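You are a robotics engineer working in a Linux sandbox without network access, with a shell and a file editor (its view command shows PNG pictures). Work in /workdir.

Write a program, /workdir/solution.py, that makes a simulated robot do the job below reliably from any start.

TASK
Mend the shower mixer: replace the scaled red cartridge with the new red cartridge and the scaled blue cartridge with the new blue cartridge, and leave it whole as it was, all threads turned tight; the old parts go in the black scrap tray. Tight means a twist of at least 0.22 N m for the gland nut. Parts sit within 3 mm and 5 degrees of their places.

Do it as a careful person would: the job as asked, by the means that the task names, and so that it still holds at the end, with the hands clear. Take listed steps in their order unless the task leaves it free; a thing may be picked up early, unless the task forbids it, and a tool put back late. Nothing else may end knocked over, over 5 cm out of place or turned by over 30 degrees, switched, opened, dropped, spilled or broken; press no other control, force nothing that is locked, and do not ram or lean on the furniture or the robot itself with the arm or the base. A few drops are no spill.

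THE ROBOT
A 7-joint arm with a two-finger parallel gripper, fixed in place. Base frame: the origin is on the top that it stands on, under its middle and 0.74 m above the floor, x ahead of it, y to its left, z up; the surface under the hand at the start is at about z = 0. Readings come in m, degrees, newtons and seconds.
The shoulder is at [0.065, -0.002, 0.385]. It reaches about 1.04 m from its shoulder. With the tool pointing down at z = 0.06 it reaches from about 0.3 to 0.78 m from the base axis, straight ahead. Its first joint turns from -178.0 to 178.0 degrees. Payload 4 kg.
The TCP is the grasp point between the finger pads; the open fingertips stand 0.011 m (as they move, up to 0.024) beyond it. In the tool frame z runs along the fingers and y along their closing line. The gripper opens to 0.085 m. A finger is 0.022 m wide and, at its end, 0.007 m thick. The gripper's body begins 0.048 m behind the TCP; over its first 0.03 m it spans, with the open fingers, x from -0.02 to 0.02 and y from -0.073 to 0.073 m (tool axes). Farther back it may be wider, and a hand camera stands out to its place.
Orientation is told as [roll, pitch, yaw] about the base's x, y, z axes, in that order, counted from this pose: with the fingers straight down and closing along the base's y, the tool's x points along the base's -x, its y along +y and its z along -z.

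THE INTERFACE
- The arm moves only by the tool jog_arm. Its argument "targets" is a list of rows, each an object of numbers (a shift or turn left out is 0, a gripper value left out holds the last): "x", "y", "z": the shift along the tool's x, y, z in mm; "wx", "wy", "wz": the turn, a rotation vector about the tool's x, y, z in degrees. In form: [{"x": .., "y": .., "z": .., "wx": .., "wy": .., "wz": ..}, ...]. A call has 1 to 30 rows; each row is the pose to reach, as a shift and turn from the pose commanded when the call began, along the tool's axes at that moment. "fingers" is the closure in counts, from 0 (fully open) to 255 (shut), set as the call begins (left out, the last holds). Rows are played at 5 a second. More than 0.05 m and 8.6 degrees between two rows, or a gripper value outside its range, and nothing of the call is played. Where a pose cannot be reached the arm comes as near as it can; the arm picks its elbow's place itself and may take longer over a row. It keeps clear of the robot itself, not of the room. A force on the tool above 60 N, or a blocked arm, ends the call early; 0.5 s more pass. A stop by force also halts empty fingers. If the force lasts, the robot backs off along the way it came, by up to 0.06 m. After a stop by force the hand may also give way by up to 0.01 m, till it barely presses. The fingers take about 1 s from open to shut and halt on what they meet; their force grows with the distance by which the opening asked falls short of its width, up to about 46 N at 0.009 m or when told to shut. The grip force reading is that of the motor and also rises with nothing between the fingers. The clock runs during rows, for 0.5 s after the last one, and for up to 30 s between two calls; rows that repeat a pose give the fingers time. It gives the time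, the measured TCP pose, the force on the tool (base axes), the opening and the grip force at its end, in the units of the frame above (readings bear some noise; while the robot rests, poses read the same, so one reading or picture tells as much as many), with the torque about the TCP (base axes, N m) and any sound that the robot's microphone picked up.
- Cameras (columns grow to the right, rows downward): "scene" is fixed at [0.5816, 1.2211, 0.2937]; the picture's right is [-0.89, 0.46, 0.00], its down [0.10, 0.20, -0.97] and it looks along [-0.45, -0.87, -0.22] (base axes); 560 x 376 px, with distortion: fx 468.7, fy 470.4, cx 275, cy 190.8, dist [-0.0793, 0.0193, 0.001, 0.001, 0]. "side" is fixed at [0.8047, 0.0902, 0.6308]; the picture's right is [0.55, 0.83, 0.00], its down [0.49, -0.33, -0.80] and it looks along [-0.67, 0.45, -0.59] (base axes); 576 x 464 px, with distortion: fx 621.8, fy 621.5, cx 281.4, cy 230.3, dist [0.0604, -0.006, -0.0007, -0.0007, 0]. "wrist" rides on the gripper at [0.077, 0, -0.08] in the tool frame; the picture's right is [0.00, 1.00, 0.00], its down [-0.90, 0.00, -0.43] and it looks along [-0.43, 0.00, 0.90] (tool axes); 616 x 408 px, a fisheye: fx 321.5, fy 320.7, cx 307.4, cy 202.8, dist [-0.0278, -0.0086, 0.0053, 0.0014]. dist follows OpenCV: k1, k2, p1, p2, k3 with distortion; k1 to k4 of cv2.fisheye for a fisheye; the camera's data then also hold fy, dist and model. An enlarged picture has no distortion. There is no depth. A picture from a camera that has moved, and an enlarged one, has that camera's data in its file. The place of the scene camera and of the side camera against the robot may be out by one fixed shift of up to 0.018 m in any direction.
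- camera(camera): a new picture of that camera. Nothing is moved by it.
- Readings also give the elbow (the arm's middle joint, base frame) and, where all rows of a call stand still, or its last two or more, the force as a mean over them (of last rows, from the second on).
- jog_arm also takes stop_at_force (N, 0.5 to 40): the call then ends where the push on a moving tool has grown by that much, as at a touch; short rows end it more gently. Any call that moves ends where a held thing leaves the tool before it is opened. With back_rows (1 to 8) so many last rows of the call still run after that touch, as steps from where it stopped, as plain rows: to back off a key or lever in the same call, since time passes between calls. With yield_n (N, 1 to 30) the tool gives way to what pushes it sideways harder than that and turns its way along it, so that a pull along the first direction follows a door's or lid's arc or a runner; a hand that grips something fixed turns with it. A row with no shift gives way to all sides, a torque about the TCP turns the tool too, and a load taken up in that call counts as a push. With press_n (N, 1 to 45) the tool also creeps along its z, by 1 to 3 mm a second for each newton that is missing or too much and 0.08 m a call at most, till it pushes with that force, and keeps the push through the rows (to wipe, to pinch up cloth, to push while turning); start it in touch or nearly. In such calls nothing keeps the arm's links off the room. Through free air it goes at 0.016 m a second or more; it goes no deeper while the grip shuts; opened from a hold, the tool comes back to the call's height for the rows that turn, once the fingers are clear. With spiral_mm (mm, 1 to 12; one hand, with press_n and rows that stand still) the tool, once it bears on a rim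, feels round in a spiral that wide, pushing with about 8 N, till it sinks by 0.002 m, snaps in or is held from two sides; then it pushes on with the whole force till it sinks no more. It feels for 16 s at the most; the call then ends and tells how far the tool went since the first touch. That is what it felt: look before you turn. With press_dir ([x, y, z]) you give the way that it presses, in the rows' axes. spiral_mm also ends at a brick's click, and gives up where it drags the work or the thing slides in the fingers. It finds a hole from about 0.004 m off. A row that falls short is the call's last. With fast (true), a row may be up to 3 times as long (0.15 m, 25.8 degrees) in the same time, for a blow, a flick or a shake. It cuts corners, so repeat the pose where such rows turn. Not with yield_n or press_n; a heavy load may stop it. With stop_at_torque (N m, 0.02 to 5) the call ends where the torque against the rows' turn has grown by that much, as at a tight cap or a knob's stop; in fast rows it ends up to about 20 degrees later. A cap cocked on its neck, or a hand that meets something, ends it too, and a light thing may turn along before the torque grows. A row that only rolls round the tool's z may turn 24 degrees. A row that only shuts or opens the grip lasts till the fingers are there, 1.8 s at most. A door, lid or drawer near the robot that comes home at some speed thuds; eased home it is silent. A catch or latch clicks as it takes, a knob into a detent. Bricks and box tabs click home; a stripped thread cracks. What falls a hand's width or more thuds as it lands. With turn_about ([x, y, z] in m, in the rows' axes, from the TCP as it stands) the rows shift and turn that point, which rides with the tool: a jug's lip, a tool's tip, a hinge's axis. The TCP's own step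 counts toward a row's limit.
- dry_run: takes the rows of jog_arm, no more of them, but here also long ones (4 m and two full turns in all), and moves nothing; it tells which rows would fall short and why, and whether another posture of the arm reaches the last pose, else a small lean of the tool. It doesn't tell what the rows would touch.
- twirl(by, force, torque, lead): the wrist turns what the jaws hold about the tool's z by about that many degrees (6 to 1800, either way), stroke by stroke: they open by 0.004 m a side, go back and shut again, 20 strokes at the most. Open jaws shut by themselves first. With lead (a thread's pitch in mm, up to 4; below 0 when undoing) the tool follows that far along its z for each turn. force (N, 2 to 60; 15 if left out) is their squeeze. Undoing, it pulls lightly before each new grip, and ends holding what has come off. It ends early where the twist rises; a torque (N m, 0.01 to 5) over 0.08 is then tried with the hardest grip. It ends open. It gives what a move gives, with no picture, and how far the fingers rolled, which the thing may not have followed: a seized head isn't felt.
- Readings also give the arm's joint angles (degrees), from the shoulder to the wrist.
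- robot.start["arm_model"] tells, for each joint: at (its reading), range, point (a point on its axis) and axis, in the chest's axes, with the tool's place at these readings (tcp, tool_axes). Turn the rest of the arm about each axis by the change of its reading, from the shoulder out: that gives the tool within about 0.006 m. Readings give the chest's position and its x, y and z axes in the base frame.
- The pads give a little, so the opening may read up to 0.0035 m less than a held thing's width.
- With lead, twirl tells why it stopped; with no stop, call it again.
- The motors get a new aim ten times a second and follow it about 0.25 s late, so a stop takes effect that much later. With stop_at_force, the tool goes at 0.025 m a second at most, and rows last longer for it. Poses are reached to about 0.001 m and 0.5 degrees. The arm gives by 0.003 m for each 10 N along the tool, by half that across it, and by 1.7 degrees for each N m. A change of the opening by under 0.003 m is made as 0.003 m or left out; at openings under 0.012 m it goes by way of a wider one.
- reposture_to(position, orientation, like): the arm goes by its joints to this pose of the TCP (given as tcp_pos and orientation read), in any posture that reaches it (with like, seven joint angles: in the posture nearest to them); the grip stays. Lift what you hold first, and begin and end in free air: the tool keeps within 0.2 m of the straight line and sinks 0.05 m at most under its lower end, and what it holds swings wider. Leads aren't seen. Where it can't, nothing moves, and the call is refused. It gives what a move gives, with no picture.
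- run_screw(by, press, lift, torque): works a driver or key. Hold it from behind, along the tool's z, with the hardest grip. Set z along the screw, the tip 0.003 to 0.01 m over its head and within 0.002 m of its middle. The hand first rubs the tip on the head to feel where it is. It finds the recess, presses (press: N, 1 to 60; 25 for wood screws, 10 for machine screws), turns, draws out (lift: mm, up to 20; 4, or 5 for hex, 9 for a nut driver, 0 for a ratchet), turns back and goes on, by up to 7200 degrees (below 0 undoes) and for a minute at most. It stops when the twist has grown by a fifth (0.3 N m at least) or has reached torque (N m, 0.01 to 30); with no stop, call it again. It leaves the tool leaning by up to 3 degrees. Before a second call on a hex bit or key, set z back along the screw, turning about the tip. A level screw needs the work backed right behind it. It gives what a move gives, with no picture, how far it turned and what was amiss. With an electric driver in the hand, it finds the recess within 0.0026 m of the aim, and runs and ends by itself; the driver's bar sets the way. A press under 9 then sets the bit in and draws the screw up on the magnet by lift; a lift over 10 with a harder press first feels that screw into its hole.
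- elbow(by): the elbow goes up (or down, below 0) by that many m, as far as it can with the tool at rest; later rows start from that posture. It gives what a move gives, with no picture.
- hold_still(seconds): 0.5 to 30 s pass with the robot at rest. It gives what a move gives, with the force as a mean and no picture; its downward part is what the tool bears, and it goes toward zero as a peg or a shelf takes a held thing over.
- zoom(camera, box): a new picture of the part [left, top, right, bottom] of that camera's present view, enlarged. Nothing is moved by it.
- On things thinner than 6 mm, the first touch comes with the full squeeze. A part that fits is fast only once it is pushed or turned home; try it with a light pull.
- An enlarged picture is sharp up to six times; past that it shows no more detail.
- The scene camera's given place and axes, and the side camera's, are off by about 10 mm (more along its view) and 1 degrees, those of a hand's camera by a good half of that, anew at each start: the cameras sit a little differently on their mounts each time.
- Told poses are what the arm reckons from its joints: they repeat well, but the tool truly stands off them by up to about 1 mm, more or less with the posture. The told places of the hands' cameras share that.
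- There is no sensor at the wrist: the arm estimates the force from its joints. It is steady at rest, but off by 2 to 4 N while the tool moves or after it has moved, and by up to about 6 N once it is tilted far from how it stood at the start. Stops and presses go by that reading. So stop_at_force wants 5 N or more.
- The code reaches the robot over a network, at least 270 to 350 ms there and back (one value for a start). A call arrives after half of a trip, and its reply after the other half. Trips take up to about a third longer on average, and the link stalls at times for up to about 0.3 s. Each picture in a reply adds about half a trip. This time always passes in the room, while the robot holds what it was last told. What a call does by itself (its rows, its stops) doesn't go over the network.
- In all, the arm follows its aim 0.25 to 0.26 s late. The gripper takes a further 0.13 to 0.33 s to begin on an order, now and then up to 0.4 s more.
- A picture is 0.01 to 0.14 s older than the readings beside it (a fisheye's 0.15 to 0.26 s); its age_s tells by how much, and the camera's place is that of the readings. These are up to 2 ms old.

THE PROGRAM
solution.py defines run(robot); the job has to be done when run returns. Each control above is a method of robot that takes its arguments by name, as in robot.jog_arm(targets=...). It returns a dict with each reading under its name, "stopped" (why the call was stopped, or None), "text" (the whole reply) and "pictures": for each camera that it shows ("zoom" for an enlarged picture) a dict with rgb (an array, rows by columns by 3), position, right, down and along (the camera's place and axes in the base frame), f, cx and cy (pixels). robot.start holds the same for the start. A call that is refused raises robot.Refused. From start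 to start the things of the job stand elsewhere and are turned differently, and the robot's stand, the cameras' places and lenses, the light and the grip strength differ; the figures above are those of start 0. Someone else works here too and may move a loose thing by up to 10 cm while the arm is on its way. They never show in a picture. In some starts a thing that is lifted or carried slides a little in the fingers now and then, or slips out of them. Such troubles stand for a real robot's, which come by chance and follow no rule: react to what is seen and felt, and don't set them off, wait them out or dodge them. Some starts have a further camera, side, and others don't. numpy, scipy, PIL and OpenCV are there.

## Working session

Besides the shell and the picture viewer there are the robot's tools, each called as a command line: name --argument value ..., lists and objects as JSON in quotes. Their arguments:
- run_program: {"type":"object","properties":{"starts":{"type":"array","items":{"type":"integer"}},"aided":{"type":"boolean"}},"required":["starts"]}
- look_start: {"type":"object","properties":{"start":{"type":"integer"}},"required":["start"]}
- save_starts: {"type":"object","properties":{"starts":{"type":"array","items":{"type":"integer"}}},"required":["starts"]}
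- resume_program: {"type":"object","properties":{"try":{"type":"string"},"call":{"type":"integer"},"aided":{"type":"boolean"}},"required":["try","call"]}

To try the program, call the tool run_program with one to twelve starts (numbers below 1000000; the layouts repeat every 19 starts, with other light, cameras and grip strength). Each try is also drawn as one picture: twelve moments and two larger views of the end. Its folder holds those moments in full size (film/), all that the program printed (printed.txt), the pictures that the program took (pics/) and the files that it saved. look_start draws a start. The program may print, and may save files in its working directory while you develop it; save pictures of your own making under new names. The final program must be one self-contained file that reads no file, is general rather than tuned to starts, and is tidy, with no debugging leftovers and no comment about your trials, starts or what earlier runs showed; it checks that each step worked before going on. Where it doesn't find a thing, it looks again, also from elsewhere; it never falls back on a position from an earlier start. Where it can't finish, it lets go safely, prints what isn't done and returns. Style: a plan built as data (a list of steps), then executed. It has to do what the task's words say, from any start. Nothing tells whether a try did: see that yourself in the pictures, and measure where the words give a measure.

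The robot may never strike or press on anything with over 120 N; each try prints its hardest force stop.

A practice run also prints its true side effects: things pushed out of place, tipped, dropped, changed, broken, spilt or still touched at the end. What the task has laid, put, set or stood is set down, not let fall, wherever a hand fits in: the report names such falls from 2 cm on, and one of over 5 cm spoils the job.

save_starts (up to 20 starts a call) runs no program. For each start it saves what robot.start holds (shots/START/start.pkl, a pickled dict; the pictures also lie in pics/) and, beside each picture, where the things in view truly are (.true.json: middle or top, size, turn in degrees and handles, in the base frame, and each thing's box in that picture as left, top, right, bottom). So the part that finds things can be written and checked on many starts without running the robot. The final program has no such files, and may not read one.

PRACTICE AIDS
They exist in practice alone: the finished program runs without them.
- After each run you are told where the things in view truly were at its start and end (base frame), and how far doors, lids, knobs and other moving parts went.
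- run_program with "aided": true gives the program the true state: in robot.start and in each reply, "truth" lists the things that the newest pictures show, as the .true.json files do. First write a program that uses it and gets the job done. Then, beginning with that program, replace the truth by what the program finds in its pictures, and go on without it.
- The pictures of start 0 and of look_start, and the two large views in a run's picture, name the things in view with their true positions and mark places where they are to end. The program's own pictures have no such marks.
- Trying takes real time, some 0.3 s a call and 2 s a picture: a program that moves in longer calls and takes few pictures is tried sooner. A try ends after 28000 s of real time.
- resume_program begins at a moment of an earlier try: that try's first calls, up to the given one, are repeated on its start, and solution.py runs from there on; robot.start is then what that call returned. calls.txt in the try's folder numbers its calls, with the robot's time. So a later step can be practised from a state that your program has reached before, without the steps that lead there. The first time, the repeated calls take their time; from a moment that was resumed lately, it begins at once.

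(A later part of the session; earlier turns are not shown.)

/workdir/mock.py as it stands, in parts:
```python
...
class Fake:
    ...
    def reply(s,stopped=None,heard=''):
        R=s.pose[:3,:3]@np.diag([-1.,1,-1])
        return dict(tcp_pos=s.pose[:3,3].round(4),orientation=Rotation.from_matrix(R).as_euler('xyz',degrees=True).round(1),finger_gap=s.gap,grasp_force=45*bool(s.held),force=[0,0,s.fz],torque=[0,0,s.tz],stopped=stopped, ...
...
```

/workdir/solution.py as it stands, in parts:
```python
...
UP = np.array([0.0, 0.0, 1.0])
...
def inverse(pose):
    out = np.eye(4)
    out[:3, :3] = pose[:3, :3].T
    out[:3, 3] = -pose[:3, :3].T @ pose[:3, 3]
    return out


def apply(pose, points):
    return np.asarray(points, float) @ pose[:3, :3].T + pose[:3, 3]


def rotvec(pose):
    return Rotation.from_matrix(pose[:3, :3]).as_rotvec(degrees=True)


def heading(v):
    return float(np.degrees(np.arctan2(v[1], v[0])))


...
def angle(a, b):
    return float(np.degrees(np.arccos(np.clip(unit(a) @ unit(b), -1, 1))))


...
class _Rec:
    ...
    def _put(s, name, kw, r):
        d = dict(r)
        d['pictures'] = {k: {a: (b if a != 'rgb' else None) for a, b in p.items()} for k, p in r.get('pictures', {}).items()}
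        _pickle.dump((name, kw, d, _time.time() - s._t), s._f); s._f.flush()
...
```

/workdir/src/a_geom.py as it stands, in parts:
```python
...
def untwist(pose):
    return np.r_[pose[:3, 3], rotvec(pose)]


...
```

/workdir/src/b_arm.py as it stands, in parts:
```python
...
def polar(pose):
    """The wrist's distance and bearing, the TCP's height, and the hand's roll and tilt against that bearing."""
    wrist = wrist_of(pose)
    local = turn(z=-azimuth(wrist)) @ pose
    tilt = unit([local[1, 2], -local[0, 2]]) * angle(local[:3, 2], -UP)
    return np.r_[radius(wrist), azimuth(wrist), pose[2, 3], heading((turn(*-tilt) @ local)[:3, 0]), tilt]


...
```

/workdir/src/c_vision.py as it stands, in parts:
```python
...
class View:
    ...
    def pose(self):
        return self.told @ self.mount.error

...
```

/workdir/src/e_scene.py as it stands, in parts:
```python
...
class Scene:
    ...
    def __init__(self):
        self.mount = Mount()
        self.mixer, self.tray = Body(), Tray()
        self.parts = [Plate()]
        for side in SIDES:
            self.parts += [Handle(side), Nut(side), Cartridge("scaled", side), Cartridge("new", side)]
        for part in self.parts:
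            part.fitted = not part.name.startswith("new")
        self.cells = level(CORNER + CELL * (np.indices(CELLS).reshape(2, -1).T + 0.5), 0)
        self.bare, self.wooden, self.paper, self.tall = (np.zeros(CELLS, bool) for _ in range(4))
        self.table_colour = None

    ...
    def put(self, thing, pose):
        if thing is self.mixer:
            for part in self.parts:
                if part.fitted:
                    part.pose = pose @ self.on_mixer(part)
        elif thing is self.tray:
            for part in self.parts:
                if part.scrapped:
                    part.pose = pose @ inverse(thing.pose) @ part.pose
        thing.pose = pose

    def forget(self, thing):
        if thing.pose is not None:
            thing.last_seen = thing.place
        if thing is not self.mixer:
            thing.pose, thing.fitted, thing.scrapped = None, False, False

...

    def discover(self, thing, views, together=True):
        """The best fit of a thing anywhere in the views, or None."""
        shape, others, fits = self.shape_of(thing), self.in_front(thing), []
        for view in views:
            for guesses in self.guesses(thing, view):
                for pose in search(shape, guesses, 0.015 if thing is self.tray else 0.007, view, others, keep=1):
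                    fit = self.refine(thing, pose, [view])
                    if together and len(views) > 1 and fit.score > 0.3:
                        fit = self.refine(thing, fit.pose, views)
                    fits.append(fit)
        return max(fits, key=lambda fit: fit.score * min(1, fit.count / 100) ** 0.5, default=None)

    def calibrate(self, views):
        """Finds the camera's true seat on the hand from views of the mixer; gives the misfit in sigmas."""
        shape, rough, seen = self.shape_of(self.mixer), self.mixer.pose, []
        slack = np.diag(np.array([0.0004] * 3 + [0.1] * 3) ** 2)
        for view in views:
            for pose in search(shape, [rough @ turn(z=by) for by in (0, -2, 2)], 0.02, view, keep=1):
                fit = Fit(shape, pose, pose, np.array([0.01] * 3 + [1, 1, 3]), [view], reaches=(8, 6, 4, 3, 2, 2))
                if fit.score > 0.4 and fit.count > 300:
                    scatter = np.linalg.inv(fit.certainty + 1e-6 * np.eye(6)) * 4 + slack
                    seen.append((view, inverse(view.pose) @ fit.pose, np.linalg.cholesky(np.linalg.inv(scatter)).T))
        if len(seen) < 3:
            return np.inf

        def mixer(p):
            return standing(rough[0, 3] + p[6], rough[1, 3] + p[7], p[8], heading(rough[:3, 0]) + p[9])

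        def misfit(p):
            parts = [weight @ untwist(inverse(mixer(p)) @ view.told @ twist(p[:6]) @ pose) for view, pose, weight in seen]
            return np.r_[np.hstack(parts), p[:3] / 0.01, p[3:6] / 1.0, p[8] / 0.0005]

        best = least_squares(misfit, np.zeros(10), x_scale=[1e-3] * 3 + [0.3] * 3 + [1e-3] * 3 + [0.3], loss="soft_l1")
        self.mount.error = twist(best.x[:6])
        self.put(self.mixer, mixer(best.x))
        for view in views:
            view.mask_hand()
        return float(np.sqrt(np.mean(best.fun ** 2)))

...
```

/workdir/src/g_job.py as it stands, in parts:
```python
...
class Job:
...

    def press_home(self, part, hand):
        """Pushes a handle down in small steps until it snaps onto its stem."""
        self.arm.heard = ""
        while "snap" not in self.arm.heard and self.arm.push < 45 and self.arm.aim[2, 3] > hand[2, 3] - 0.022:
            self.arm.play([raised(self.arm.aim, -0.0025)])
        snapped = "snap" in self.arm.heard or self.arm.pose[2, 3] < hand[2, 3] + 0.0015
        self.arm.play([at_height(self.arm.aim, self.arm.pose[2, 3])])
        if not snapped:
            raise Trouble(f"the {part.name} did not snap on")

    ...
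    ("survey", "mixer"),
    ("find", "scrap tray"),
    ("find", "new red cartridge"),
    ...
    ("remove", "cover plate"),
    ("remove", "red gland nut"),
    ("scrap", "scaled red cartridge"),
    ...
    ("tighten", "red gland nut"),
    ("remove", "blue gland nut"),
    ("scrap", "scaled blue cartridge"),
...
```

```bash
cd /workdir && cat > src/z_dev.py <<'E'


import pickle as _pickle, time as _time, traceback as _tb
_S = {}
def _P(*a):
    with open('log.txt', 'a') as f: print(*a, file=f)
def _mm(v, n=1): return np.round(np.asarray(v) * 1000, n).tolist()
def _fmt(p): return f"{_mm(p[:3,3])} y{heading(p[:3,0] if abs(p[2,2])>.9 else p[:3,2]):.1f} t{angle(p[:3,2],UP):.1f}"
class _Rec:
    def __init__(s, robot):
        s._r = robot; s.start = robot.start; s.Refused = robot.Refused; s._f = open('rec.pkl', 'wb'); s._t = _time.time(); s.n = 0; s.t = 0; s.truth = []
        s._put('start', {}, robot.start)
    def _put(s, name, kw, r):
        d = dict(r); d.pop('arm_model', None)
        d['pictures'] = {k: {a: (b if a != 'rgb' else None) for a, b in p.items()} for k, p in r.get('pictures', {}).items()}
        _pickle.dump((name, kw, d, _time.time() - s._t), s._f); s._f.flush()
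        s.t = r.get('t', s.t)
        if name == 'camera': s.truth = r.get('truth', [])
        if r.get('heard'): _P('    heard', r['heard'])
    def __getattr__(s, name):
        def call(**kw):
            r = getattr(s._r, name)(**kw); s.n += 1; s._put(name, kw, r); s.last = r
            return r
        return call
def _wrap(cls, name, after):
    f = cls.__dict__[name]; static = isinstance(f, staticmethod); f = f.__func__ if static else f
    def g(*a, **k):
        t0 = _time.process_time(); before = None
        for x in a[:2]:
            if isinstance(x, Thing) and x.pose is not None: before = x.pose.copy()
        r = f(*a, **k); after(a, k, r, before, _time.process_time() - t0); return r
    setattr(cls, name, staticmethod(g) if static else g)
def _truth(thing, pose):
    key = {'mixer': 'shower', 'scrap tray': 'tray'}.get(thing.name, thing.name.replace(' handle', ' topped').replace('red gland', 'gland').replace('blue gland', 'gland'))
    mid = apply(pose, (0, 0, .004 if 'tray' in key else thing.shape.corners[:, 2].max() / 2))
    d = [mid - np.array(t.get('centre', t.get('top'))) for t in _S['r'].truth if key in t['name']]
    return 'err ' + str(_mm(min(d, key=np.linalg.norm))) if d else ''
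def _fit(tag):
    def after(a, k, r, before, dt):
        thing = [x for x in a[:2] if isinstance(x, Thing)][0]
        if r is None: return _P(f"    {tag} {thing.name}: none cpu{dt:.0f}")
        d = '' if before is None else f"d{_mm((r.pose - before)[:3, 3])} r{np.round(rotvec(r.pose @ inverse(before)), 1).tolist()}"
        _P(f"    {tag} #{_S['r'].n} {thing.name}: s{r.score:.2f} n{r.count} {_fmt(r.pose)} {d} {_truth(thing, r.pose)} cpu{dt:.0f}")
    return after
for _n in ('track', 'discover', 'settle', 'in_hand'): _wrap(Scene, _n, _fit(_n))
def _arm(tag):
    def after(a, k, r, before, dt):
        s = a[0]; q = s.reply
        _P(f"  {tag} #{_S['r'].n} {np.round(a[1:], 4).tolist() if tag != 'home_in' else _mm((s.pose - a[1])[:3, 3])} -> {r} p{_mm(s.pose[:3,3])} az{s.aim[2,3]*1000:.1f} roll{polar(s.pose)[3]:.0f} lean{angle(s.pose[:3,2],-UP):.1f} F{q['force']} Tz{s.twist} gap{s.gap} q{[round(s.joints[i]) for i in (2,5,6)]}")
    return after
for _n in ('feel', 'roll', 'home_in'): _wrap(Arm, _n, _arm(_n))
_wrap(Arm, 'play', lambda a, k, r, b, dt: _P('  SPIRAL', a[0].reply['text'][:420].replace('\n', ' ')) if 'press_n' in k else _P('  STOP', a[0].reply['stopped']) if r and 'fast' in k else None)
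_wrap(Scene, 'calibrate', lambda a, k, r, b, dt: _P('    calibrate', r, np.round(untwist(a[0].mount.error) * [1e3, 1e3, 1e3, 1, 1, 1], 2).tolist(), _fmt(a[0].mixer.pose)))
_wrap(Scene, 'is_bare', lambda a, k, r, b, dt: _P('    bare', r, _fmt(a[3])))
_wrap(Job, 'look', lambda a, k, r, b, dt: _P(f"  look #{_S['r'].n} t{_S['r'].t} p{_mm(r.hand[:3,3],0)} roll{polar(r.hand)[3]:.0f} lean{angle(r.hand[:3,2],-UP):.0f} cam{_mm((inverse(r.hand) @ r.told)[:3,3])}"))
_wrap(Job, 'press_home', lambda a, k, r, b, dt: _P('  pressed', _mm(a[0].arm.pose[2, 3] - a[2][2, 3])))
_attempt, _recover = Job.attempt, Job.recover
def _state(job):
    s = job.scene
    return dict(mount=s.mount.error, maps={k: getattr(s, k) for k in ('bare', 'wooden', 'paper', 'tall', 'table_colour')}, held=job.held and job.held.name, grip=job.grip, aim=job.arm.aim, n=_S['r'].n,
                things={t.name: {k: v for k, v in t.__dict__.items() if k in ('pose', 'fitted', 'scrapped', 'wound', 'last_seen')} for t in [s.mixer, s.tray] + s.parts})
def _attempt2(job, action, name):
    _P(f"== {action} {name} #{_S['r'].n} t{_S['r'].t} real{_time.time() - _S['r']._t:.0f}")
    _S.setdefault('states', []).append((action, name, copy.deepcopy(_state(job))))
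    import gzip
    with gzip.open('states.pkl.gz', 'wb') as f: _pickle.dump(_S['states'], f)
    return _attempt(job, action, name)
Job.attempt = _attempt2
def print(*a, _p=print, **k):
    if 'file' not in k: _p('!!', *a, file=open('log.txt', 'a'))
    _p(*a, **k)
_run = run
def run(robot):
    _S.clear(); _S['r'] = _Rec(robot)
    try: _run(_S['r'])
    except Exception: _P(_tb.format_exc()); raise
    _P('END', _S['r'].t, round(_time.time() - _S['r']._t))
E
cat > build.sh <<'E'
#!/bin/bash
cd /workdir; if [ "$1" = final ]; then cat src/[a-h]_*.py > solution.py; else cat src/[a-h]_*.py src/z_dev.py $@ > solution.py; fi; python3 -c "import solution" && wc -l solution.py; rm -rf __pycache__
E
chmod +x build.sh; ./build.sh
```

```text
1597 solution.py
```

run_program --starts '[0,3,4,14]' --aided true

```text
start 0: the program ran to its end; ended at 586 s after 238 calls; force stops 0; side effects: mixer nut2 is still touched; picture: runs/011_start0/film.png
truly, at the start (base frame, m): shower mixer body middle [0.2, 0.532, 0.03], turned 113.0 degrees; new red cartridge middle [0.293, 0.158, 0.043], turned -48.0 degrees; new blue cartridge middle [0.274, 0.277, 0.043], turned 155.0 degrees; cover plate middle [0.2, 0.532, 0.076], turned 113.0 degrees; gland nut middle [0.22, 0.486, 0.06], turned 113.0 degrees; red topped handle middle [0.22, 0.486, 0.101], turned 113.0 degrees; gland nut middle [0.181, 0.578, 0.06], turned 113.0 degrees; blue topped handle middle [0.181, 0.578, 0.101], turned 113.0 degrees; black scrap tray top [0.269, 0.758, 0.004], turned 109.0 degrees; cartridge board middle [0.255, 0.239, 0.01], turned 77.0 degrees; mixer leaflet middle [-0.071, 0.587, 0.133], turned 101.0 degrees
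truly, at the end (base frame, m): shower mixer body middle [0.199, 0.532, 0.03], turned 113.0 degrees; new red cartridge middle [0.218, 0.486, 0.075], turned -9.0 degrees; new blue cartridge middle [0.274, 0.277, 0.043], turned 155.0 degrees; cover plate middle [0.278, 0.52, 0.011], turned 110.0 degrees; gland nut middle [0.218, 0.486, 0.06], turned -105.0 degrees; red topped handle middle [0.417, 0.397, 0.018], turned 91.0 degrees; gland nut middle [0.18, 0.578, 0.155], turned -97.0 degrees; blue topped handle middle [0.329, 0.398, 0.018], turned 90.0 degrees; scaled red cartridge middle [0.277, 0.736, 0.039], turned 145.0 degrees; scaled blue cartridge middle [0.18, 0.578, 0.075], turned 113.0 degrees; black scrap tray top [0.269, 0.758, 0.004], turned 109.0 degrees; scrap tray middle [0.269, 0.758, 0.014], turned 109.0 degrees; mixer leaflet middle [-0.071, 0.587, 0.133], turned 101.0 degrees; cartridge board middle [0.255, 0.239, 0.01], turned 77.0 degrees
remove cover plate: stopped in row 5: the held thing left the tool; the commanded pose is now the measured one
remove cover plate: there is no way to take the cover plate
remove blue gland nut: the blue gland nut can't be put down in this grip
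remove blue gland nut: the blue gland nut can't be put down in this grip
remove blue gland nut: the blue gland nut can't be put down in this grip
remove blue gland nut: the blue gland nut can't be put down in this grip
remove blue gland nut: the blue gland nut can't be put down in this grip
Not done: remove blue gland nut; scrap scaled blue cartridge; fit new blue cartridge; fit blue gland nut; tighten blue gland nut; fit cover plate; fit red handle; fit blue handle; inspect mixer

start 3: the program ran to its end; ended at 183 s after 78 calls; force stops 0; side effects: mixer plate is still touched; picture: runs/011_start3/film.png
truly, at the start (base frame, m): shower mixer body middle [0.233, 0.524, 0.03], turned 80.0 degrees; new red cartridge middle [0.319, 0.18, 0.043], turned -97.0 degrees; new blue cartridge middle [0.461, 0.323, 0.011], turned 100.0 degrees; cover plate middle [0.233, 0.524, 0.076], turned 80.0 degrees; gland nut middle [0.224, 0.474, 0.06], turned 80.0 degrees; red topped handle middle [0.224, 0.474, 0.101], turned 80.0 degrees; gland nut middle [0.241, 0.573, 0.06], turned 80.0 degrees; blue topped handle middle [0.241, 0.573, 0.101], turned 80.0 degrees; black scrap tray top [0.24, 0.792, 0.004], turned 69.0 degrees; mixer leaflet middle [-0.058, 0.565, 0.133], turned 76.0 degrees
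truly, at the end (base frame, m): shower mixer body middle [0.233, 0.523, 0.03], turned 80.0 degrees; new red cartridge middle [0.319, 0.18, 0.043], turned -97.0 degrees; new blue cartridge middle [0.461, 0.323, 0.011], turned 100.0 degrees; cover plate middle [0.358, 0.473, 0.151], turned 75.0 degrees; gland nut middle [0.224, 0.474, 0.06], turned 80.0 degrees; red topped handle middle [0.148, 0.352, 0.018], turned 90.0 degrees; gland nut middle [0.242, 0.573, 0.06], turned 80.0 degrees; blue topped handle middle [0.448, 0.429, 0.018], turned 60.0 degrees; scaled red cartridge middle [0.224, 0.474, 0.075], turned 80.0 degrees; scaled blue cartridge middle [0.242, 0.573, 0.075], turned 80.0 degrees; black scrap tray top [0.24, 0.792, 0.004], turned 69.0 degrees; cartridge board middle [0.26, 0.204, 0.01], turned 97.0 degrees; scrap tray middle [0.24, 0.792, 0.014], turned 69.0 degrees; mixer leaflet middle [-0.058, 0.565, 0.133], turned 76.0 degrees
truly, parts that move: brown carton back wall turns from 90 (shut) to 0 (open) degrees: 178 at the start, 178 to 178 on the way, 178 at the end; brown carton back bottom flap turns from 90 (shut) to 0 (open) degrees: 0 at the start, 0 to 0 on the way, 0 at the end; brown carton left wall turns from 90 (shut) to 0 (open) degrees: 2 at the start, 2 to 2 on the way, 2 at the end; brown carton right bottom flap turns from 90 (shut) to 0 (open) degrees: -0 at the start, -0 to -0 on the way, -0 at the end
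remove cover plate: the cover plate can't be put down in this grip
remove cover plate: the cover plate can't be put down in this grip
remove cover plate: the cover plate can't be put down in this grip
remove cover plate: the cover plate can't be put down in this grip
remove cover plate: the cover plate can't be put down in this grip
Not done: remove cover plate; remove red gland nut; scrap scaled red cartridge; fit new red cartridge; fit red gland nut; tighten red gland nut; remove blue gland nut; scrap scaled blue cartridge; fit new blue cartridge; fit blue gland nut; tighten blue gland nut; fit cover plate; fit red handle; fit blue handle; inspect mixer

start 4: the program ran to its end; ended at 140 s after 53 calls; force stops 0; side effects: mixer knob blue is still touched; picture: runs/011_start4/film.png
truly, at the start (base frame, m): shower mixer body middle [0.588, 0.11, 0.03], turned -177.0 degrees; new red cartridge middle [0.888, -0.033, 0.043], turned -58.0 degrees; new blue cartridge middle [0.841, 0.011, 0.043], turned -120.0 degrees; cover plate middle [0.588, 0.11, 0.076], turned -177.0 degrees; gland nut middle [0.638, 0.113, 0.06], turned -177.0 degrees; red topped handle middle [0.638, 0.113, 0.101], turned -177.0 degrees; gland nut middle [0.538, 0.107, 0.06], turned -177.0 degrees; blue topped handle middle [0.538, 0.107, 0.101], turned -177.0 degrees; black scrap tray top [0.378, 0.215, 0.004], turned 145.0 degrees; mixer leaflet middle [0.5, -0.176, 0.133], turned 127.0 degrees; scrap tray middle [0.378, 0.215, 0.014], turned 145.0 degrees
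truly, at the end (base frame, m): shower mixer body middle [0.588, 0.11, 0.03], turned -177.0 degrees; new red cartridge middle [0.888, -0.033, 0.043], turned -58.0 degrees; new blue cartridge middle [0.841, 0.011, 0.043], turned -120.0 degrees; cover plate middle [0.588, 0.11, 0.076], turned -177.0 degrees; gland nut middle [0.638, 0.113, 0.06], turned -177.0 degrees; red topped handle middle [0.642, -0.007, 0.018], turned 150.0 degrees; gland nut middle [0.538, 0.107, 0.06], turned -177.0 degrees; blue topped handle middle [0.431, 0.352, 0.165], turned -150.0 degrees; scaled red cartridge middle [0.638, 0.113, 0.075], turned -177.0 degrees; scaled blue cartridge middle [0.538, 0.107, 0.075], turned -177.0 degrees; black scrap tray top [0.378, 0.215, 0.004], turned 145.0 degrees; scrap tray middle [0.378, 0.215, 0.014], turned 145.0 degrees
truly, parts that move: brown carton back bottom flap turns from 90 (shut) to 0 (open) degrees: 0 at the start, 0 to 0 on the way, 0 at the end; brown carton right bottom flap turns from 90 (shut) to 0 (open) degrees: -0 at the start, -0 to -0 on the way, -0 at the end; brown carton front bottom flap turns from 90 (shut) to 0 (open) degrees: 0 at the start, 0 to 0 on the way, 0 at the end
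remove blue handle: the blue handle can't be put down in this grip
remove blue handle: the blue handle can't be put down in this grip
remove blue handle: the blue handle can't be put down in this grip
remove blue handle: the blue handle can't be put down in this grip
remove blue handle: the blue handle can't be put down in this grip
Not done: remove blue handle; remove cover plate; remove red gland nut; scrap scaled red cartridge; fit new red cartridge; fit red gland nut; tighten red gland nut; remove blue gland nut; scrap scaled blue cartridge; fit new blue cartridge; fit blue gland nut; tighten blue gland nut; fit cover plate; fit red handle; fit blue handle; inspect mixer

start 14: the program ran to its end; ended at 998 s after 447 calls; force stops 0; side effects: none; picture: runs/011_start14/film.png
truly, at the start (base frame, m): shower mixer body middle [0.515, 0.489, 0.03], turned 79.0 degrees; new red cartridge middle [0.548, 0.161, 0.043], turned -105.0 degrees; new blue cartridge middle [0.452, 0.269, 0.043], turned -99.0 degrees; cover plate middle [0.515, 0.489, 0.076], turned 79.0 degrees; gland nut middle [0.505, 0.44, 0.06], turned 79.0 degrees; red topped handle middle [0.505, 0.44, 0.101], turned 79.0 degrees; gland nut middle [0.525, 0.538, 0.06], turned 79.0 degrees; blue topped handle middle [0.525, 0.538, 0.101], turned 79.0 degrees; black scrap tray top [0.387, 0.786, 0.004], turned 56.0 degrees; cartridge board middle [0.455, 0.22, 0.01], turned 91.0 degrees
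truly, at the end (base frame, m): shower mixer body middle [0.514, 0.488, 0.03], turned 79.0 degrees; new red cartridge middle [0.505, 0.439, 0.075], turned -71.0 degrees; new blue cartridge middle [0.525, 0.537, 0.075], turned -81.0 degrees; cover plate middle [0.515, 0.489, 0.076], turned 79.0 degrees; gland nut middle [0.505, 0.439, 0.06], turned -146.0 degrees; red topped handle middle [0.505, 0.439, 0.101], turned 78.0 degrees; gland nut middle [0.524, 0.537, 0.06], turned -131.0 degrees; blue topped handle middle [0.524, 0.537, 0.101], turned 78.0 degrees; scaled red cartridge middle [0.402, 0.809, 0.039], turned 150.0 degrees; scaled blue cartridge middle [0.375, 0.765, 0.039], turned 105.0 degrees; black scrap tray top [0.387, 0.786, 0.004], turned 56.0 degrees; cartridge board middle [0.455, 0.22, 0.01], turned 91.0 degrees
truly, parts that move: brown carton back bottom flap turns from 90 (shut) to 0 (open) degrees: 0 at the start, 0 to 0 on the way, 0 at the end; brown carton back wall turns from 90 (shut) to 0 (open) degrees: 178 at the start, 178 to 178 on the way, 178 at the end; brown carton back top flap turns from 90 (shut) to 0 (open) degrees: 0 at the start, 0 to 0 on the way, 0 at the end; brown carton left bottom flap turns from 90 (shut) to 0 (open) degrees: 0 at the start, 0 to 0 on the way, 0 at the end; brown carton front bottom flap turns from 90 (shut) to 0 (open) degrees: 0 at the start, 0 to 0 on the way, 0 at the end; brown carton left wall turns from 90 (shut) to 0 (open) degrees: 2 at the start, 2 to 2 on the way, 2 at the end
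The mixer is mended.
```

```bash
cd /workdir && cut -c1-175 runs/011_start14/log.txt | head -150
```

```text
== survey mixer #0 t0.0 real0
  look #3 t5.5 p[630.0, -0.0, 359.0] roll0 lean22 cam[76.7, 0.5, -80.4]
  look #5 t8.8 p[568.0, 259.0, 360.0] roll-0 lean22 cam[76.7, 0.6, -80.3]
  look #7 t12.1 p[394.0, 461.0, 359.0] roll0 lean22 cam[76.2, 0.5, -80.5]
  look #9 t15.4 p[159.0, 561.0, 359.0] roll0 lean22 cam[76.5, 0.0, -80.6]
    discover #9 mixer: s0.66 n868 [519.4, 487.5, 1.3] y78.8 t0.1  err [4.3, -1.5, 1.3] cpu4
  look #11 t24.7 p[520.0, 486.0, 171.0] roll-110 lean0 cam[77.5, 0.3, -80.4]
  look #13 t28.1 p[519.0, 487.0, 172.0] roll-0 lean0 cam[76.3, -0.1, -80.2]
  look #16 t34.5 p[519.0, 488.0, 171.0] roll110 lean0 cam[76.7, -0.5, -80.3]
    calibrate 0.5809380175159761 [-0.91, -0.38, 4.47, -0.19, -0.38, 0.08] [514.9, 488.3, 0.1] y78.7 t0.0
    calibrate 0.5848128182157594 [-0.9, -0.4, 4.47, -0.2, -0.38, 0.07] [514.9, 488.3, 0.1] y78.7 t0.0
== find scrap tray #16 t34.5 real100
    discover #16 scrap tray: s0.64 n570 [386.3, 788.9, 0.9] y56.2 t0.0  err [-0.7, 2.9, 0.9] cpu5
== find new red cartridge #16 t34.5 real105
    discover #16 new red cartridge: s0.46 n250 [547.6, 160.8, 8.0] y0.0 t0.0  err [-0.4, -0.2, -0.0] cpu19
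== find new blue cartridge #16 t34.5 real129
    discover #16 new blue cartridge: s0.56 n513 [451.8, 268.6, 7.7] y-0.0 t0.0  err [-0.2, -0.4, -0.3] cpu13
== map_table mixer #16 t34.5 real156
== remove red handle #16 t34.5 real158
  look #18 t68.2 p[505.0, 440.0, 169.0] roll-11 lean0 cam[76.6, 0.3, -80.2]
    track #18 mixer: s0.75 n735 [514.6, 488.0, 0.2] y78.6 t0.0 d[-0.2, -0.3, 0.1] r[0.0, 0.0, -0.0] err [-0.4, -1.0, 0.2] cpu0
    settle #18 red handle: s0.69 n220 [504.9, 438.9, 83.2] y78.6 t0.0 d[0.0, -0.0, -0.0] r[0.0, -0.0, -0.0] err [-0.1, -1.1, 0.2] cpu0
  home_in #22 [0.2, 0.3, -0.2] -> None p[505.1, 439.2, 168.3] az168.3 roll-11 lean0.1 F[-0.3, 2.3, 0.4] Tz0.01 gap0.0704 q[40, 69, 10]
  feel #23 [0.1102] -> False p[505.5, 438.6, 109.5] az110.2 roll-11 lean0.1 F[-0.4, 2.0, -0.3] Tz0.14 gap0.0704 q[37, 62, 11]
    heard pop
  feel #25 [0.1713] -> False p[505.6, 439.0, 171.5] az171.3 roll-11 lean0.1 F[-0.3, 3.1, -0.3] Tz-0.07 gap0.0413 q[40, 69, 10]
  look #28 t87.5 p[599.0, 382.0, 171.0] roll-21 lean0 cam[76.3, 0.3, -80.2]
    in_hand #28 red handle: s0.82 n128 [598.5, 382.0, 144.3] y59.8 t0.2 d[0.3, -0.2, -0.5] r[-0.1, 0.1, -0.0] err [-0.5, -0.9, 0.3] cpu0
    bare True [597.5, 382.5, 0.0] y60.0 t0.0
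  home_in #32 [-0.4, 0.4, 0.2] -> None p[597.1, 383.2, 172.0] az172.0 roll-20 lean0.2 F[-0.1, 1.8, -1.7] Tz0.05 gap0.0413 q[19, 70, -12]
  feel #34 [0.0238] -> False p[598.0, 383.2, 27.6] az23.8 roll-20 lean0.1 F[-2.0, 0.7, 3.5] Tz0.13 gap0.0413 q[16, 57, -11]
  look #38 t108.4 p[598.0, 382.0, 169.0] roll-20 lean0 cam[76.3, 0.8, -80.5]
    track #38 red handle: s0.75 n220 [597.9, 382.7, 0.3] y60.2 t0.0 d[-0.0, -0.3, 0.3] r[-0.0, 0.0, 0.0] err [-0.1, -0.3, 0.3] cpu0
== remove blue handle #38 t108.4 real382
  look #40 t112.7 p[524.0, 537.0, 168.0] roll-16 lean0 cam[76.5, 0.6, -79.8]
    track #40 mixer: s0.81 n596 [514.6, 488.1, 0.1] y78.6 t0.0 d[-0.0, 0.1, -0.1] r[-0.1, -0.0, 0.0] err [-0.4, -0.9, 0.1] cpu0
    settle #40 blue handle: s0.71 n218 [524.5, 537.2, 83.1] y78.6 t0.0 d[-0.0, 0.0, 0.0] r[0.0, 0.0, -0.0] err [-0.5, -0.8, 0.1] cpu0
  home_in #44 [-0.3, 0.3, 1.4] -> None p[524.2, 537.5, 169.9] az169.9 roll-16 lean0.3 F[-0.6, 0.8, -0.4] Tz-0.05 gap0.0704 q[14, 82, -12]
  feel #45 [0.1101] -> False p[524.0, 537.5, 109.0] az110.1 roll-16 lean0.3 F[-0.6, 1.7, 0.2] Tz0.11 gap0.0704 q[13, 75, -11]
    heard pop
  feel #47 [0.171] -> False p[524.0, 537.8, 170.5] az171.0 roll-16 lean0.3 F[0.0, 2.9, -2.9] Tz-0.1 gap0.0413 q[13, 82, -12]
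  look #49 t132.0 p[281.0, 384.0, 170.0] roll-15 lean0 cam[76.6, 0.4, -80.0]
    in_hand #49 blue handle: s0.85 n126 [281.6, 383.5, 144.1] y89.8 t0.4 d[0.2, -0.2, -0.4] r[-0.2, 0.3, -0.0] err [-0.3, -0.4, 0.1] cpu0
    bare True [282.5, 382.5, 0.0] y90.0 t0.0
  home_in #50 [0.2, -0.0, 0.0] -> None p[282.2, 382.4, 171.3] az171.3 roll-15 lean0.5 F[-0.8, 2.0, -0.4] Tz-0.01 gap0.0413 q[11, 38, -6]
  feel #52 [0.0233] -> True p[282.2, 381.7, 26.8] az26.8 roll-15 lean0.4 F[0.0, 2.8, -0.7] Tz0.18 gap0.0413 q[6, 19, -1]
  look #56 t147.9 p[282.0, 383.0, 168.0] roll-15 lean0 cam[76.4, 0.2, -80.4]
    track #56 blue handle: s0.80 n218 [282.3, 382.0, 0.2] y89.8 t0.0 d[-0.5, 0.2, 0.2] r[0.0, 0.0, -0.0] err [-0.7, -0.0, 0.2] cpu0
== remove cover plate #56 t147.9 real511
  look #58 t151.5 p[514.0, 488.0, 169.0] roll32 lean0 cam[76.4, -0.4, -80.5]
    track #58 mixer: s0.71 n594 [514.4, 488.4, 0.3] y78.7 t0.0 d[-0.2, 0.3, 0.2] r[0.1, 0.0, 0.1] err [-0.6, -0.6, 0.3] cpu0
    settle #58 cover plate: s0.78 n221 [514.4, 488.3, 71.3] y78.8 t0.0 d[-0.0, -0.1, 0.0] r[0.0, -0.0, 0.0] err [-0.6, -0.7, 0.3] cpu0
  home_in #62 [-0.1, -0.1, -0.5] -> None p[514.3, 488.2, 168.0] az168.0 roll32 lean0.2 F[-0.5, 2.1, 0.3] Tz-0.09 gap0.0784 q[3, 70, 33]
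  feel #63 [0.0933] -> False p[514.7, 488.7, 93.1] az93.3 roll32 lean0.2 F[-0.7, 1.4, -1.1] Tz0.07 gap0.0784 q[3, 63, 33]
  feel #65 [0.1686] -> False p[514.4, 488.3, 169.2] az168.6 roll32 lean0.2 F[-1.0, 2.3, -2.3] Tz-0.13 gap0.056 q[2, 70, 33]
  look #67 t170.3 p[372.0, 503.0, 168.0] roll31 lean0 cam[76.0, -0.3, -80.2]
    in_hand #67 cover plate: s0.81 n206 [371.9, 502.5, 146.0] y89.6 t0.1 d[-0.3, -0.5, -0.1] r[-0.1, 0.0, -0.1] err [-0.1, -0.5, 1.0] cpu0
    bare True [372.5, 502.5, 0.0] y90.0 t0.0
  home_in #71 [-0.0, -0.0, 0.2] -> None p[372.7, 503.4, 168.7] az168.7 roll32 lean0.4 F[-1.1, 0.5, -1.0] Tz-0.01 gap0.056 q[0, 57, 33]
  feel #73 [0.0189] -> False p[373.5, 504.9, 22.6] az18.9 roll32 lean0.4 F[0.1, 1.9, 4.7] Tz-0.03 gap0.056 q[0, 42, 32]
  look #77 t189.3 p[372.0, 503.0, 168.0] roll32 lean0 cam[76.2, -0.3, -80.4]
    track #77 cover plate: s0.93 n252 [373.4, 504.7, 0.1] y90.1 t0.0 d[0.3, 0.6, 0.1] r[0.0, 0.0, -0.0] err [-0.6, -0.3, 0.1] cpu0
== remove red gland nut #77 t189.3 real654
  look #79 t194.2 p[506.0, 440.0, 169.0] roll-116 lean0 cam[77.2, 0.6, -80.4]
    track #79 mixer: s0.69 n796 [514.5, 488.4, 0.1] y78.8 t0.1 d[0.0, 0.0, -0.2] r[0.0, 0.0, 0.0] err [-0.5, -0.6, 0.1] cpu0
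    settle #79 red gland nut: s0.57 n135 [504.8, 439.3, 49.1] y78.2 t0.1 d[0.0, -0.1, 0.0] r[0.0, -0.0, -0.6] err [-0.2, -0.7, 0.1] cpu0
  home_in #83 [-0.4, 0.5, 0.1] -> None p[504.4, 439.7, 168.6] az168.6 roll-116 lean0.1 F[-0.6, 2.9, -0.8] Tz0.11 gap0.0672 q[38, 68, -96]
  feel #84 [0.0741] -> False p[504.6, 440.0, 73.8] az74.1 roll-116 lean0.1 F[0.5, 2.3, -0.7] Tz0.14 gap0.0672 q[35, 59, -94]
  roll #86 [-266.0737, 0.002, 15.0] -> False p[505.5, 439.9, 75.8] az75.5 roll150 lean0.5 F[0.8, -1.6, 1.0] Tz0.05 gap0.0388 q[-50, 65, 120]
  roll #88 [300.0] -> False p[504.3, 439.1, 75.5] az75.5 roll-151 lean0.2 F[-0.6, 2.2, -1.0] Tz0.08 gap0.0564 q[48, 64, -122]
  roll #90 [-299.9999, 0.002, 15.0] -> False p[505.3, 439.8, 77.9] az77.2 roll150 lean0.1 F[-0.8, 2.7, -1.2] Tz0.03 gap0.0388 q[-49, 65, 122]
  roll #92 [300.0] -> False p[504.8, 440.0, 78.0] az77.2 roll-150 lean0.1 F[-0.5, 1.7, 0.6] Tz0.1 gap0.0564 q[47, 64, -122]
  roll #94 [-299.9999, 0.002, 15.0] -> False p[505.1, 440.0, 79.5] az78.9 roll150 lean0.1 F[-1.6, 3.0, -0.5] Tz-0.1 gap0.0388 q[-46, 64, 123]
  roll #96 [300.0] -> False p[504.2, 439.7, 78.8] az78.9 roll-150 lean0.1 F[-0.8, 1.4, -1.6] Tz0.07 gap0.0564 q[54, 67, -120]
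  roll #98 [-299.9999, 0.002, 15.0] -> False p[504.6, 439.5, 80.9] az80.5 roll150 lean0.1 F[-0.8, 1.3, -0.5] Tz0.05 gap0.0388 q[-50, 66, 121]
  roll #100 [300.0] -> False p[504.2, 440.3, 81.2] az80.5 roll-151 lean0.2 F[-0.5, 1.8, -0.7] Tz0.11 gap0.0564 q[47, 64, -123]
  roll #102 [-63.9262, 0.002, 15.0] -> False p[505.4, 440.0, 81.1] az80.9 roll-86 lean0.2 F[0.0, 3.7, -0.9] Tz-0.01 gap0.0388 q[27, 57, -69]
  feel #103 [0.0869] -> False p[504.5, 440.4, 87.4] az86.9 roll-86 lean0.2 F[-0.8, 3.1, -2.6] Tz-0.11 gap0.0388 q[27, 57, -69]
  feel #104 [0.1698] -> False p[504.5, 439.3, 170.9] az169.8 roll-86 lean0.2 F[0.5, 2.7, -3.1] Tz-0.01 gap0.0388 q[28, 66, -71]
  look #106 t274.9 p[282.0, 473.0, 170.0] roll-80 lean0 cam[77.1, 0.4, -80.1]
    in_hand #106 red gland nut: s0.72 n101 [281.6, 472.9, 144.0] y134.8 t0.3 d[-0.7, -0.2, -0.8] r[-0.1, -0.3, -0.0] err [-0.5, -0.1, 1.0] cpu0
    bare True [282.5, 472.5, 0.0] y135.0 t0.0
  home_in #110 [-0.0, 0.8, -0.1] -> None p[282.5, 473.6, 170.4] az170.4 roll-80 lean0.4 F[-1.7, 2.0, -1.8] Tz-0.09 gap0.0388 q[23, 51, -63]
  feel #112 [0.0225] -> True p[282.7, 474.3, 26.2] az26.2 roll-80 lean0.4 F[-1.0, 2.6, 0.7] Tz0.14 gap0.0388 q[17, 35, -59]
  look #116 t293.7 p[282.0, 474.0, 169.0] roll-80 lean0 cam[76.8, 1.1, -80.1]
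    track #116 red gland nut: s0.58 n153 [282.2, 473.7, 0.0] y135.0 t0.0 d[-0.4, -0.1, 0.0] r[0.0, 0.0, 0.2] err [-0.8, -0.3, 0.0] cpu0
== scrap scaled red cartridge #116 t293.7 real1112
  look #118 t298.8 p[505.0, 439.0, 171.0] roll-69 lean30 cam[76.6, 0.5, -80.4]
    track #118 mixer: s0.69 n663 [514.5, 488.7, 0.1] y78.8 t0.0 d[0.0, 0.2, 0.0] r[-0.0, -0.1, 0.1] err [-0.5, -0.4, 0.1] cpu0
    settle #118 scaled red cartridge: s0.70 n140 [504.7, 439.5, 40.1] y78.8 t0.0 d[-0.1, -0.1, 0.0] r[-0.0, 0.0, 0.0] err [-0.3, -0.5, 0.1] cpu0
  home_in #122 [-0.2, -0.6, 0.0] -> None p[504.5, 438.9, 171.3] az171.3 roll-69 lean30.1 F[0.2, 3.3, -0.4] Tz-0.25 gap0.0404 q[38, 36, -66]
  feel #123 [0.1021] -> False p[504.2, 439.7, 101.7] az102.1 roll-69 lean30.1 F[1.2, 2.8, 1.0] Tz-0.06 gap0.0404 q[36, 30, -68]
  feel #125 [0.2066] -> False p[504.6, 439.7, 207.4] az206.6 roll-69 lean30.1 F[0.3, 2.1, -2.7] Tz-0.19 gap0.012 q[39, 40, -65]
  look #127 t320.2 p[371.0, 768.0, 208.0] roll-28 lean30 cam[76.1, 0.4, -80.6]
    in_hand #127 scaled red cartridge: s0.78 n83 [367.4, 765.8, 137.7] y135.1 t7.9 d[-3.4, -3.4, -8.4] r[-5.7, 5.6, 0.1] err [0.0, -0.1, -8.6] cpu0
    track #127 scrap tray: s0.83 n77 [386.6, 785.7, -0.1] y56.1 t0.0 d[0.3, -3.2, -1.0] r[0.0, 0.0, -0.1] err [-0.4, -0.3, -0.1] cpu0
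  look #129 t323.3 p[398.0, 801.0, 214.0] roll-9 lean38 cam[76.6, -0.1, -80.6]
    in_hand #129 scaled red cartridge: s0.72 n82 [400.0, 806.3, 144.1] y150.3 t0.3 d[-0.2, 0.6, -0.3] r[0.1, -0.0, 0.0] err [0.2, 1.4, -8.9] cpu0
    track #129 scrap tray: s0.65 n41 [386.5, 785.7, -0.2] y56.3 t0.0 d[-0.1, 0.0, -0.1] r[0.0, -0.0, 0.2] err [-0.5, -0.3, -0.2] cpu0
  home_in #133 [-0.3, 0.7, 0.3] -> None p[397.6, 802.0, 215.5] az215.5 roll-9 lean37.6 F[0.1, 3.6, -1.0] Tz-0.05 gap0.012 q[7, 35, -10]
  feel #135 [0.071] -> False p[398.4, 802.4, 71.1] az71.0 roll-9 lean38.1 F[0.9, 3.7, 1.2] Tz0.06 gap0.012 q[8, 22, -11]
  look #139 t341.8 p[398.0, 802.0, 170.0] roll-9 lean38 cam[76.6, -0.0, -80.6]
    track #139 scaled red cartridge: s0.78 n96 [401.0, 809.1, 0.0] y150.3 t0.0 d[0.3, 1.1, 0.0] r[0.0, -0.0, -0.0] err [-1.0, 0.1, -4.0] cpu0
== fit new red cartridge #139 t341.8 real1287
  look #141 t348.3 p[544.0, 160.0, 170.0] roll-19 lean0 cam[76.6, 0.4, -80.3]
    track #141 new red cartridge: s0.58 n150 [547.1, 160.3, 8.0] y-0.0 t0.0 d[-0.5, -0.5, 0.0] r[-0.0, -0.0, -0.0] err [-0.9, -0.7, 0.0] cpu0
  home_in #145 [-0.1, 0.1, 0.0] -> None p[547.0, 160.4, 168.5] az168.5 roll-18 lean0.3 F[-2.1, 2.1, 0.2] Tz0.02 gap0.04 q[14, 47, -8]
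  feel #146 [0.07] -> False p[546.7, 160.3, 69.6] az70.0 roll-18 lean0.3 F[0.5, 2.8, 0.6] Tz0.05 gap0.04 q[11, 35, -6]
  feel #148 [0.09] -> False p[546.6, 160.9, 89.2] az90.0 roll-18 lean0.3 F[-0.3, 2.8, -1.2] Tz-0.14 gap0.012 q[11, 37, -6]
  look #150 t366.5 p[480.0, 423.0, 207.0] roll-11 lean0 cam[76.1, 0.4, -80.3]
    track #150 mixer: s0.65 n618 [514.6, 488.2, -0.1] y78.8 t0.0 d[0.1, -0.4, -0.3] r[0.0, 0.0, -0.1] err [-0.4, -0.8, -0.1] cpu0
    in_hand #151 new red cartridge: s0.30 n138 [479.3, 422.6, 144.6] y33.6 t0.4 d[-0.6, -1.1, -0.4] r[-0.2, 0.2, 0.0] err [-0.4, -0.4, -0.4] cpu0
  home_in #155 [1.0, -0.3, -1.4] -> None p[505.5, 438.6, 205.2] az205.2 roll-11 lean0.2 F[0.4, 1.9, -1.7] Tz-0.13 gap0.012 q[6, 67, -8]
  feel #156 [0.1254] -> False p[504.5, 437.8, 125.6] az125.4 roll-11 lean0.2 F[-0.4, 1.8, 0.0] Tz0.07 gap0.012 q[5, 57, -8]
  home_in #159 [0.1, 0.3, -0.0] -> None p[504.6, 439.2, 125.4] az125.4 roll-11 lean0.3 F[-0.8, 1.9, -0.5] Tz0.13 gap0.012 q[5, 58, -8]
  feel #160 [0.0984] -> False p[505.3, 439.7, 102.1] az98.4 roll-11 lean0.2 F[-2.2, 0.7, 5.3] Tz-0.08 gap0.012 q[5, 56, -8]
  look #164 t388.7 p[505.0, 439.0, 169.0] roll-11 lean0 cam[76.1, 0.3, -80.1]
    track #164 mixer: s0.63 n828 [514.2, 488.2, -0.5] y78.8 t0.0 d[-0.4, -0.1, -0.4] r[-0.0, 0.0, 0.0] err [-0.8, -0.8, -0.5] cpu0
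    settle #164 new red cartridge: s0.43 n138 [504.8, 439.2, 39.4] y33.8 t0.0 d[0.2, 0.1, -0.1] r[-0.0, 0.0, 0.0] err [-1.2, -0.8, -0.6] cpu0
== fit red gland nut #164 t388.7 real1457
  look #166 t392.7 p[282.0, 474.0, 167.0] roll-20 lean0 cam[76.6, 0.2, -80.2]
    track #166 red gland nut: s0.53 n153 [282.5, 473.7, 0.1] y135.0 t0.0 d[0.3, 0.0, 0.0] r[-0.0, -0.0, -0.1] err [-0.5, -0.3, 0.1] cpu0
  home_in #170 [-0.7, -0.2, 0.9] -> None p[281.8, 473.5, 169.4] az169.4 roll-20 lean0.2 F[-1.2, 3.2, 0.5] Tz-0.08 gap0.0672 q[2, 48, -18]
  feel #172 [0.0251] -> False p[281.7, 474.2, 24.7] az25.1 roll-20 lean0.2 F[0.0, 2.3, -0.8] Tz0.1 gap0.0672 q[2, 31, -18]
  feel #174 [0.0451] -> False p[281.9, 474.2, 44.5] az45.1 roll-20 lean0.2 F[-1.0, 1.6, -3.7] Tz-0.26 gap0.0388 q[2, 33, -18]
  look #176 t413.3 p[476.0, 429.0, 169.0] roll-27 lean0 cam[76.4, 0.6, -79.3]
    track #176 mixer: s0.66 n787 [514.3, 488.3, -0.6] y78.8 t0.1 d[0.1, 0.1, -0.1] r[0.0, 0.0, -0.0] err [-0.7, -0.7, -0.6] cpu0
    in_hand #177 red gland nut: s0.44 n203 [475.6, 428.6, 143.2] y108.8 t0.6 d[-1.1, -0.9, -1.0] r[-0.2, 0.5, 0.0] err [-1.3, -0.4, 0.1] cpu0
  home_in #181 [0.2, -0.5, -0.1] -> None p[505.4, 439.5, 170.6] az170.6 roll-26 lean0.4 F[-0.4, 1.4, -2.2] Tz0.0 gap0.0388 q[9, 62, -21]
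  feel #182 [0.1231] -> False p[504.8, 440.2, 123.2] az123.1 roll-26 lean0.5 F[-1.2, 1.2, -1.1] Tz0.04 gap0.0388 q[9, 57, -21]
  home_in #185 [-0.0, -0.1, 0.2] -> None p[505.2, 439.9, 123.3] az123.3 roll-26 lean0.5 F[-0.8, 1.6, -1.1] Tz0.07 gap0.0388 q[8, 57, -20]
  feel #186 [0.0771] -> True p[505.6, 440.7, 85.2] az85.2 roll-26 lean0.5 F[-1.1, 1.5, 2.0] Tz0.16 gap0.0388 q[8, 53, -20]
  SPIRAL t: 435.9 tcp_pos: [0.5041, 0.4394, 0.08] orientation: [0.2, 0.7, -161.1] force: [-1.1, 2.1, 1.5] mean force: [-1.57, 0.7, 7.02] torque: [-0.43, -0.26, 0.05] finger_ga
  feel #188 [0.0771] -> False p[504.1, 439.4, 80.0] az77.1 roll-26 lean0.7 F[-2.5, 1.0, 4.5] Tz0.06 gap0.0388 q[8, 52, -21]
  look #192 t442.3 p[504.0, 439.0, 168.0] roll-26 lean1 cam[76.5, 0.7, -80.5]
    track #192 mixer: s0.67 n863 [514.0, 488.1, 0.0] y78.6 t0.1 d[-0.3, -0.2, 0.6] r[0.1, -0.1, -0.2] err [-0.1, 0.1, 0.0] cpu0
    settle #192 red gland nut: s0.67 n135 [504.2, 439.0, 55.1] y109.1 t0.1 d[0.2, -0.0, 0.1] r[0.0, -0.0, 0.5] err [-0.8, 0.0, 0.1] cpu0
== tighten red gland nut #192 t442.3 real1676
  look #195 t450.3 p[504.0, 439.0, 169.0] roll154 lean0 cam[77.4, -0.4, -80.0]
    track #195 mixer: s0.63 n695 [514.0, 488.3, 0.2] y78.7 t0.1 d[0.0, 0.2, 0.1] r[-0.0, -0.0, 0.1] err [-0.1, 0.3, 0.2] cpu0
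    settle #195 red gland nut: s0.62 n135 [504.1, 439.2, 55.3] y108.4 t0.1 d[-0.1, -0.0, 0.1] r[-0.0, 0.0, -0.7] err [-0.9, 0.2, 0.3] cpu0
  home_in #199 [-0.4, -0.3, 0.7] -> None p[503.7, 438.9, 169.2] az169.2 roll153 lean0.3 F[-2.0, 3.4, -0.8] Tz0.07 gap0.0672 q[-19, 64, 143]
  feel #200 [0.0803] -> False p[503.3, 438.9, 79.8] az80.3 roll153 lean0.2 F[-0.7, 0.9, -0.5] Tz0.01 gap0.0672 q[-16, 54, 142]
  roll #202 [303.178, 0.002, 15.0] -> False p[503.9, 438.3, 78.4] az78.6 roll-150 lean0.2 F[0.2, 0.8, -1.4] Tz-0.06 gap0.0392 q[52, 67, -120]
  roll #204 [-300.0] -> False p[503.3, 438.9, 78.0] az78.6 roll150 lean0.2 F[-1.7, 1.5, 0.0] Tz0.02 gap0.0564 q[-54, 67, 120]
  roll #206 [300.0007, 0.002, 15.0] -> False p[504.2, 438.1, 76.4] az76.9 roll-150 lean0.3 F[1.3, -0.2, 0.7] Tz-0.02 gap0.0388 q[42, 62, -124]
  roll #208 [-300.0] -> False p[503.8, 438.7, 76.8] az76.9 roll151 lean0.3 F[-1.4, 2.9, -0.1] Tz-0.02 gap0.0564 q[-55, 68, 119]
  roll #210 [300.0007, 0.002, 15.0] -> False p[504.1, 438.3, 74.8] az75.2 roll-150 lean0.3 F[2.5, 1.5, -0.9] Tz-0.01 gap0.0388 q[39, 60, -126]
  roll #212 [-300.0] -> False p[503.4, 438.6, 75.1] az75.2 roll150 lean0.2 F[-1.6, 3.0, -0.4] Tz0.21 gap0.0564 q[-50, 65, 121]
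  roll #214 [300.0007, 0.002, 10.0] -> True p[505.2, 439.6, 73.6] az74.2 roll-39 lean0.4 F[-3.6, 2.1, 0.4] Tz-0.18 gap0.0392 q[-12, 53, -48]
```

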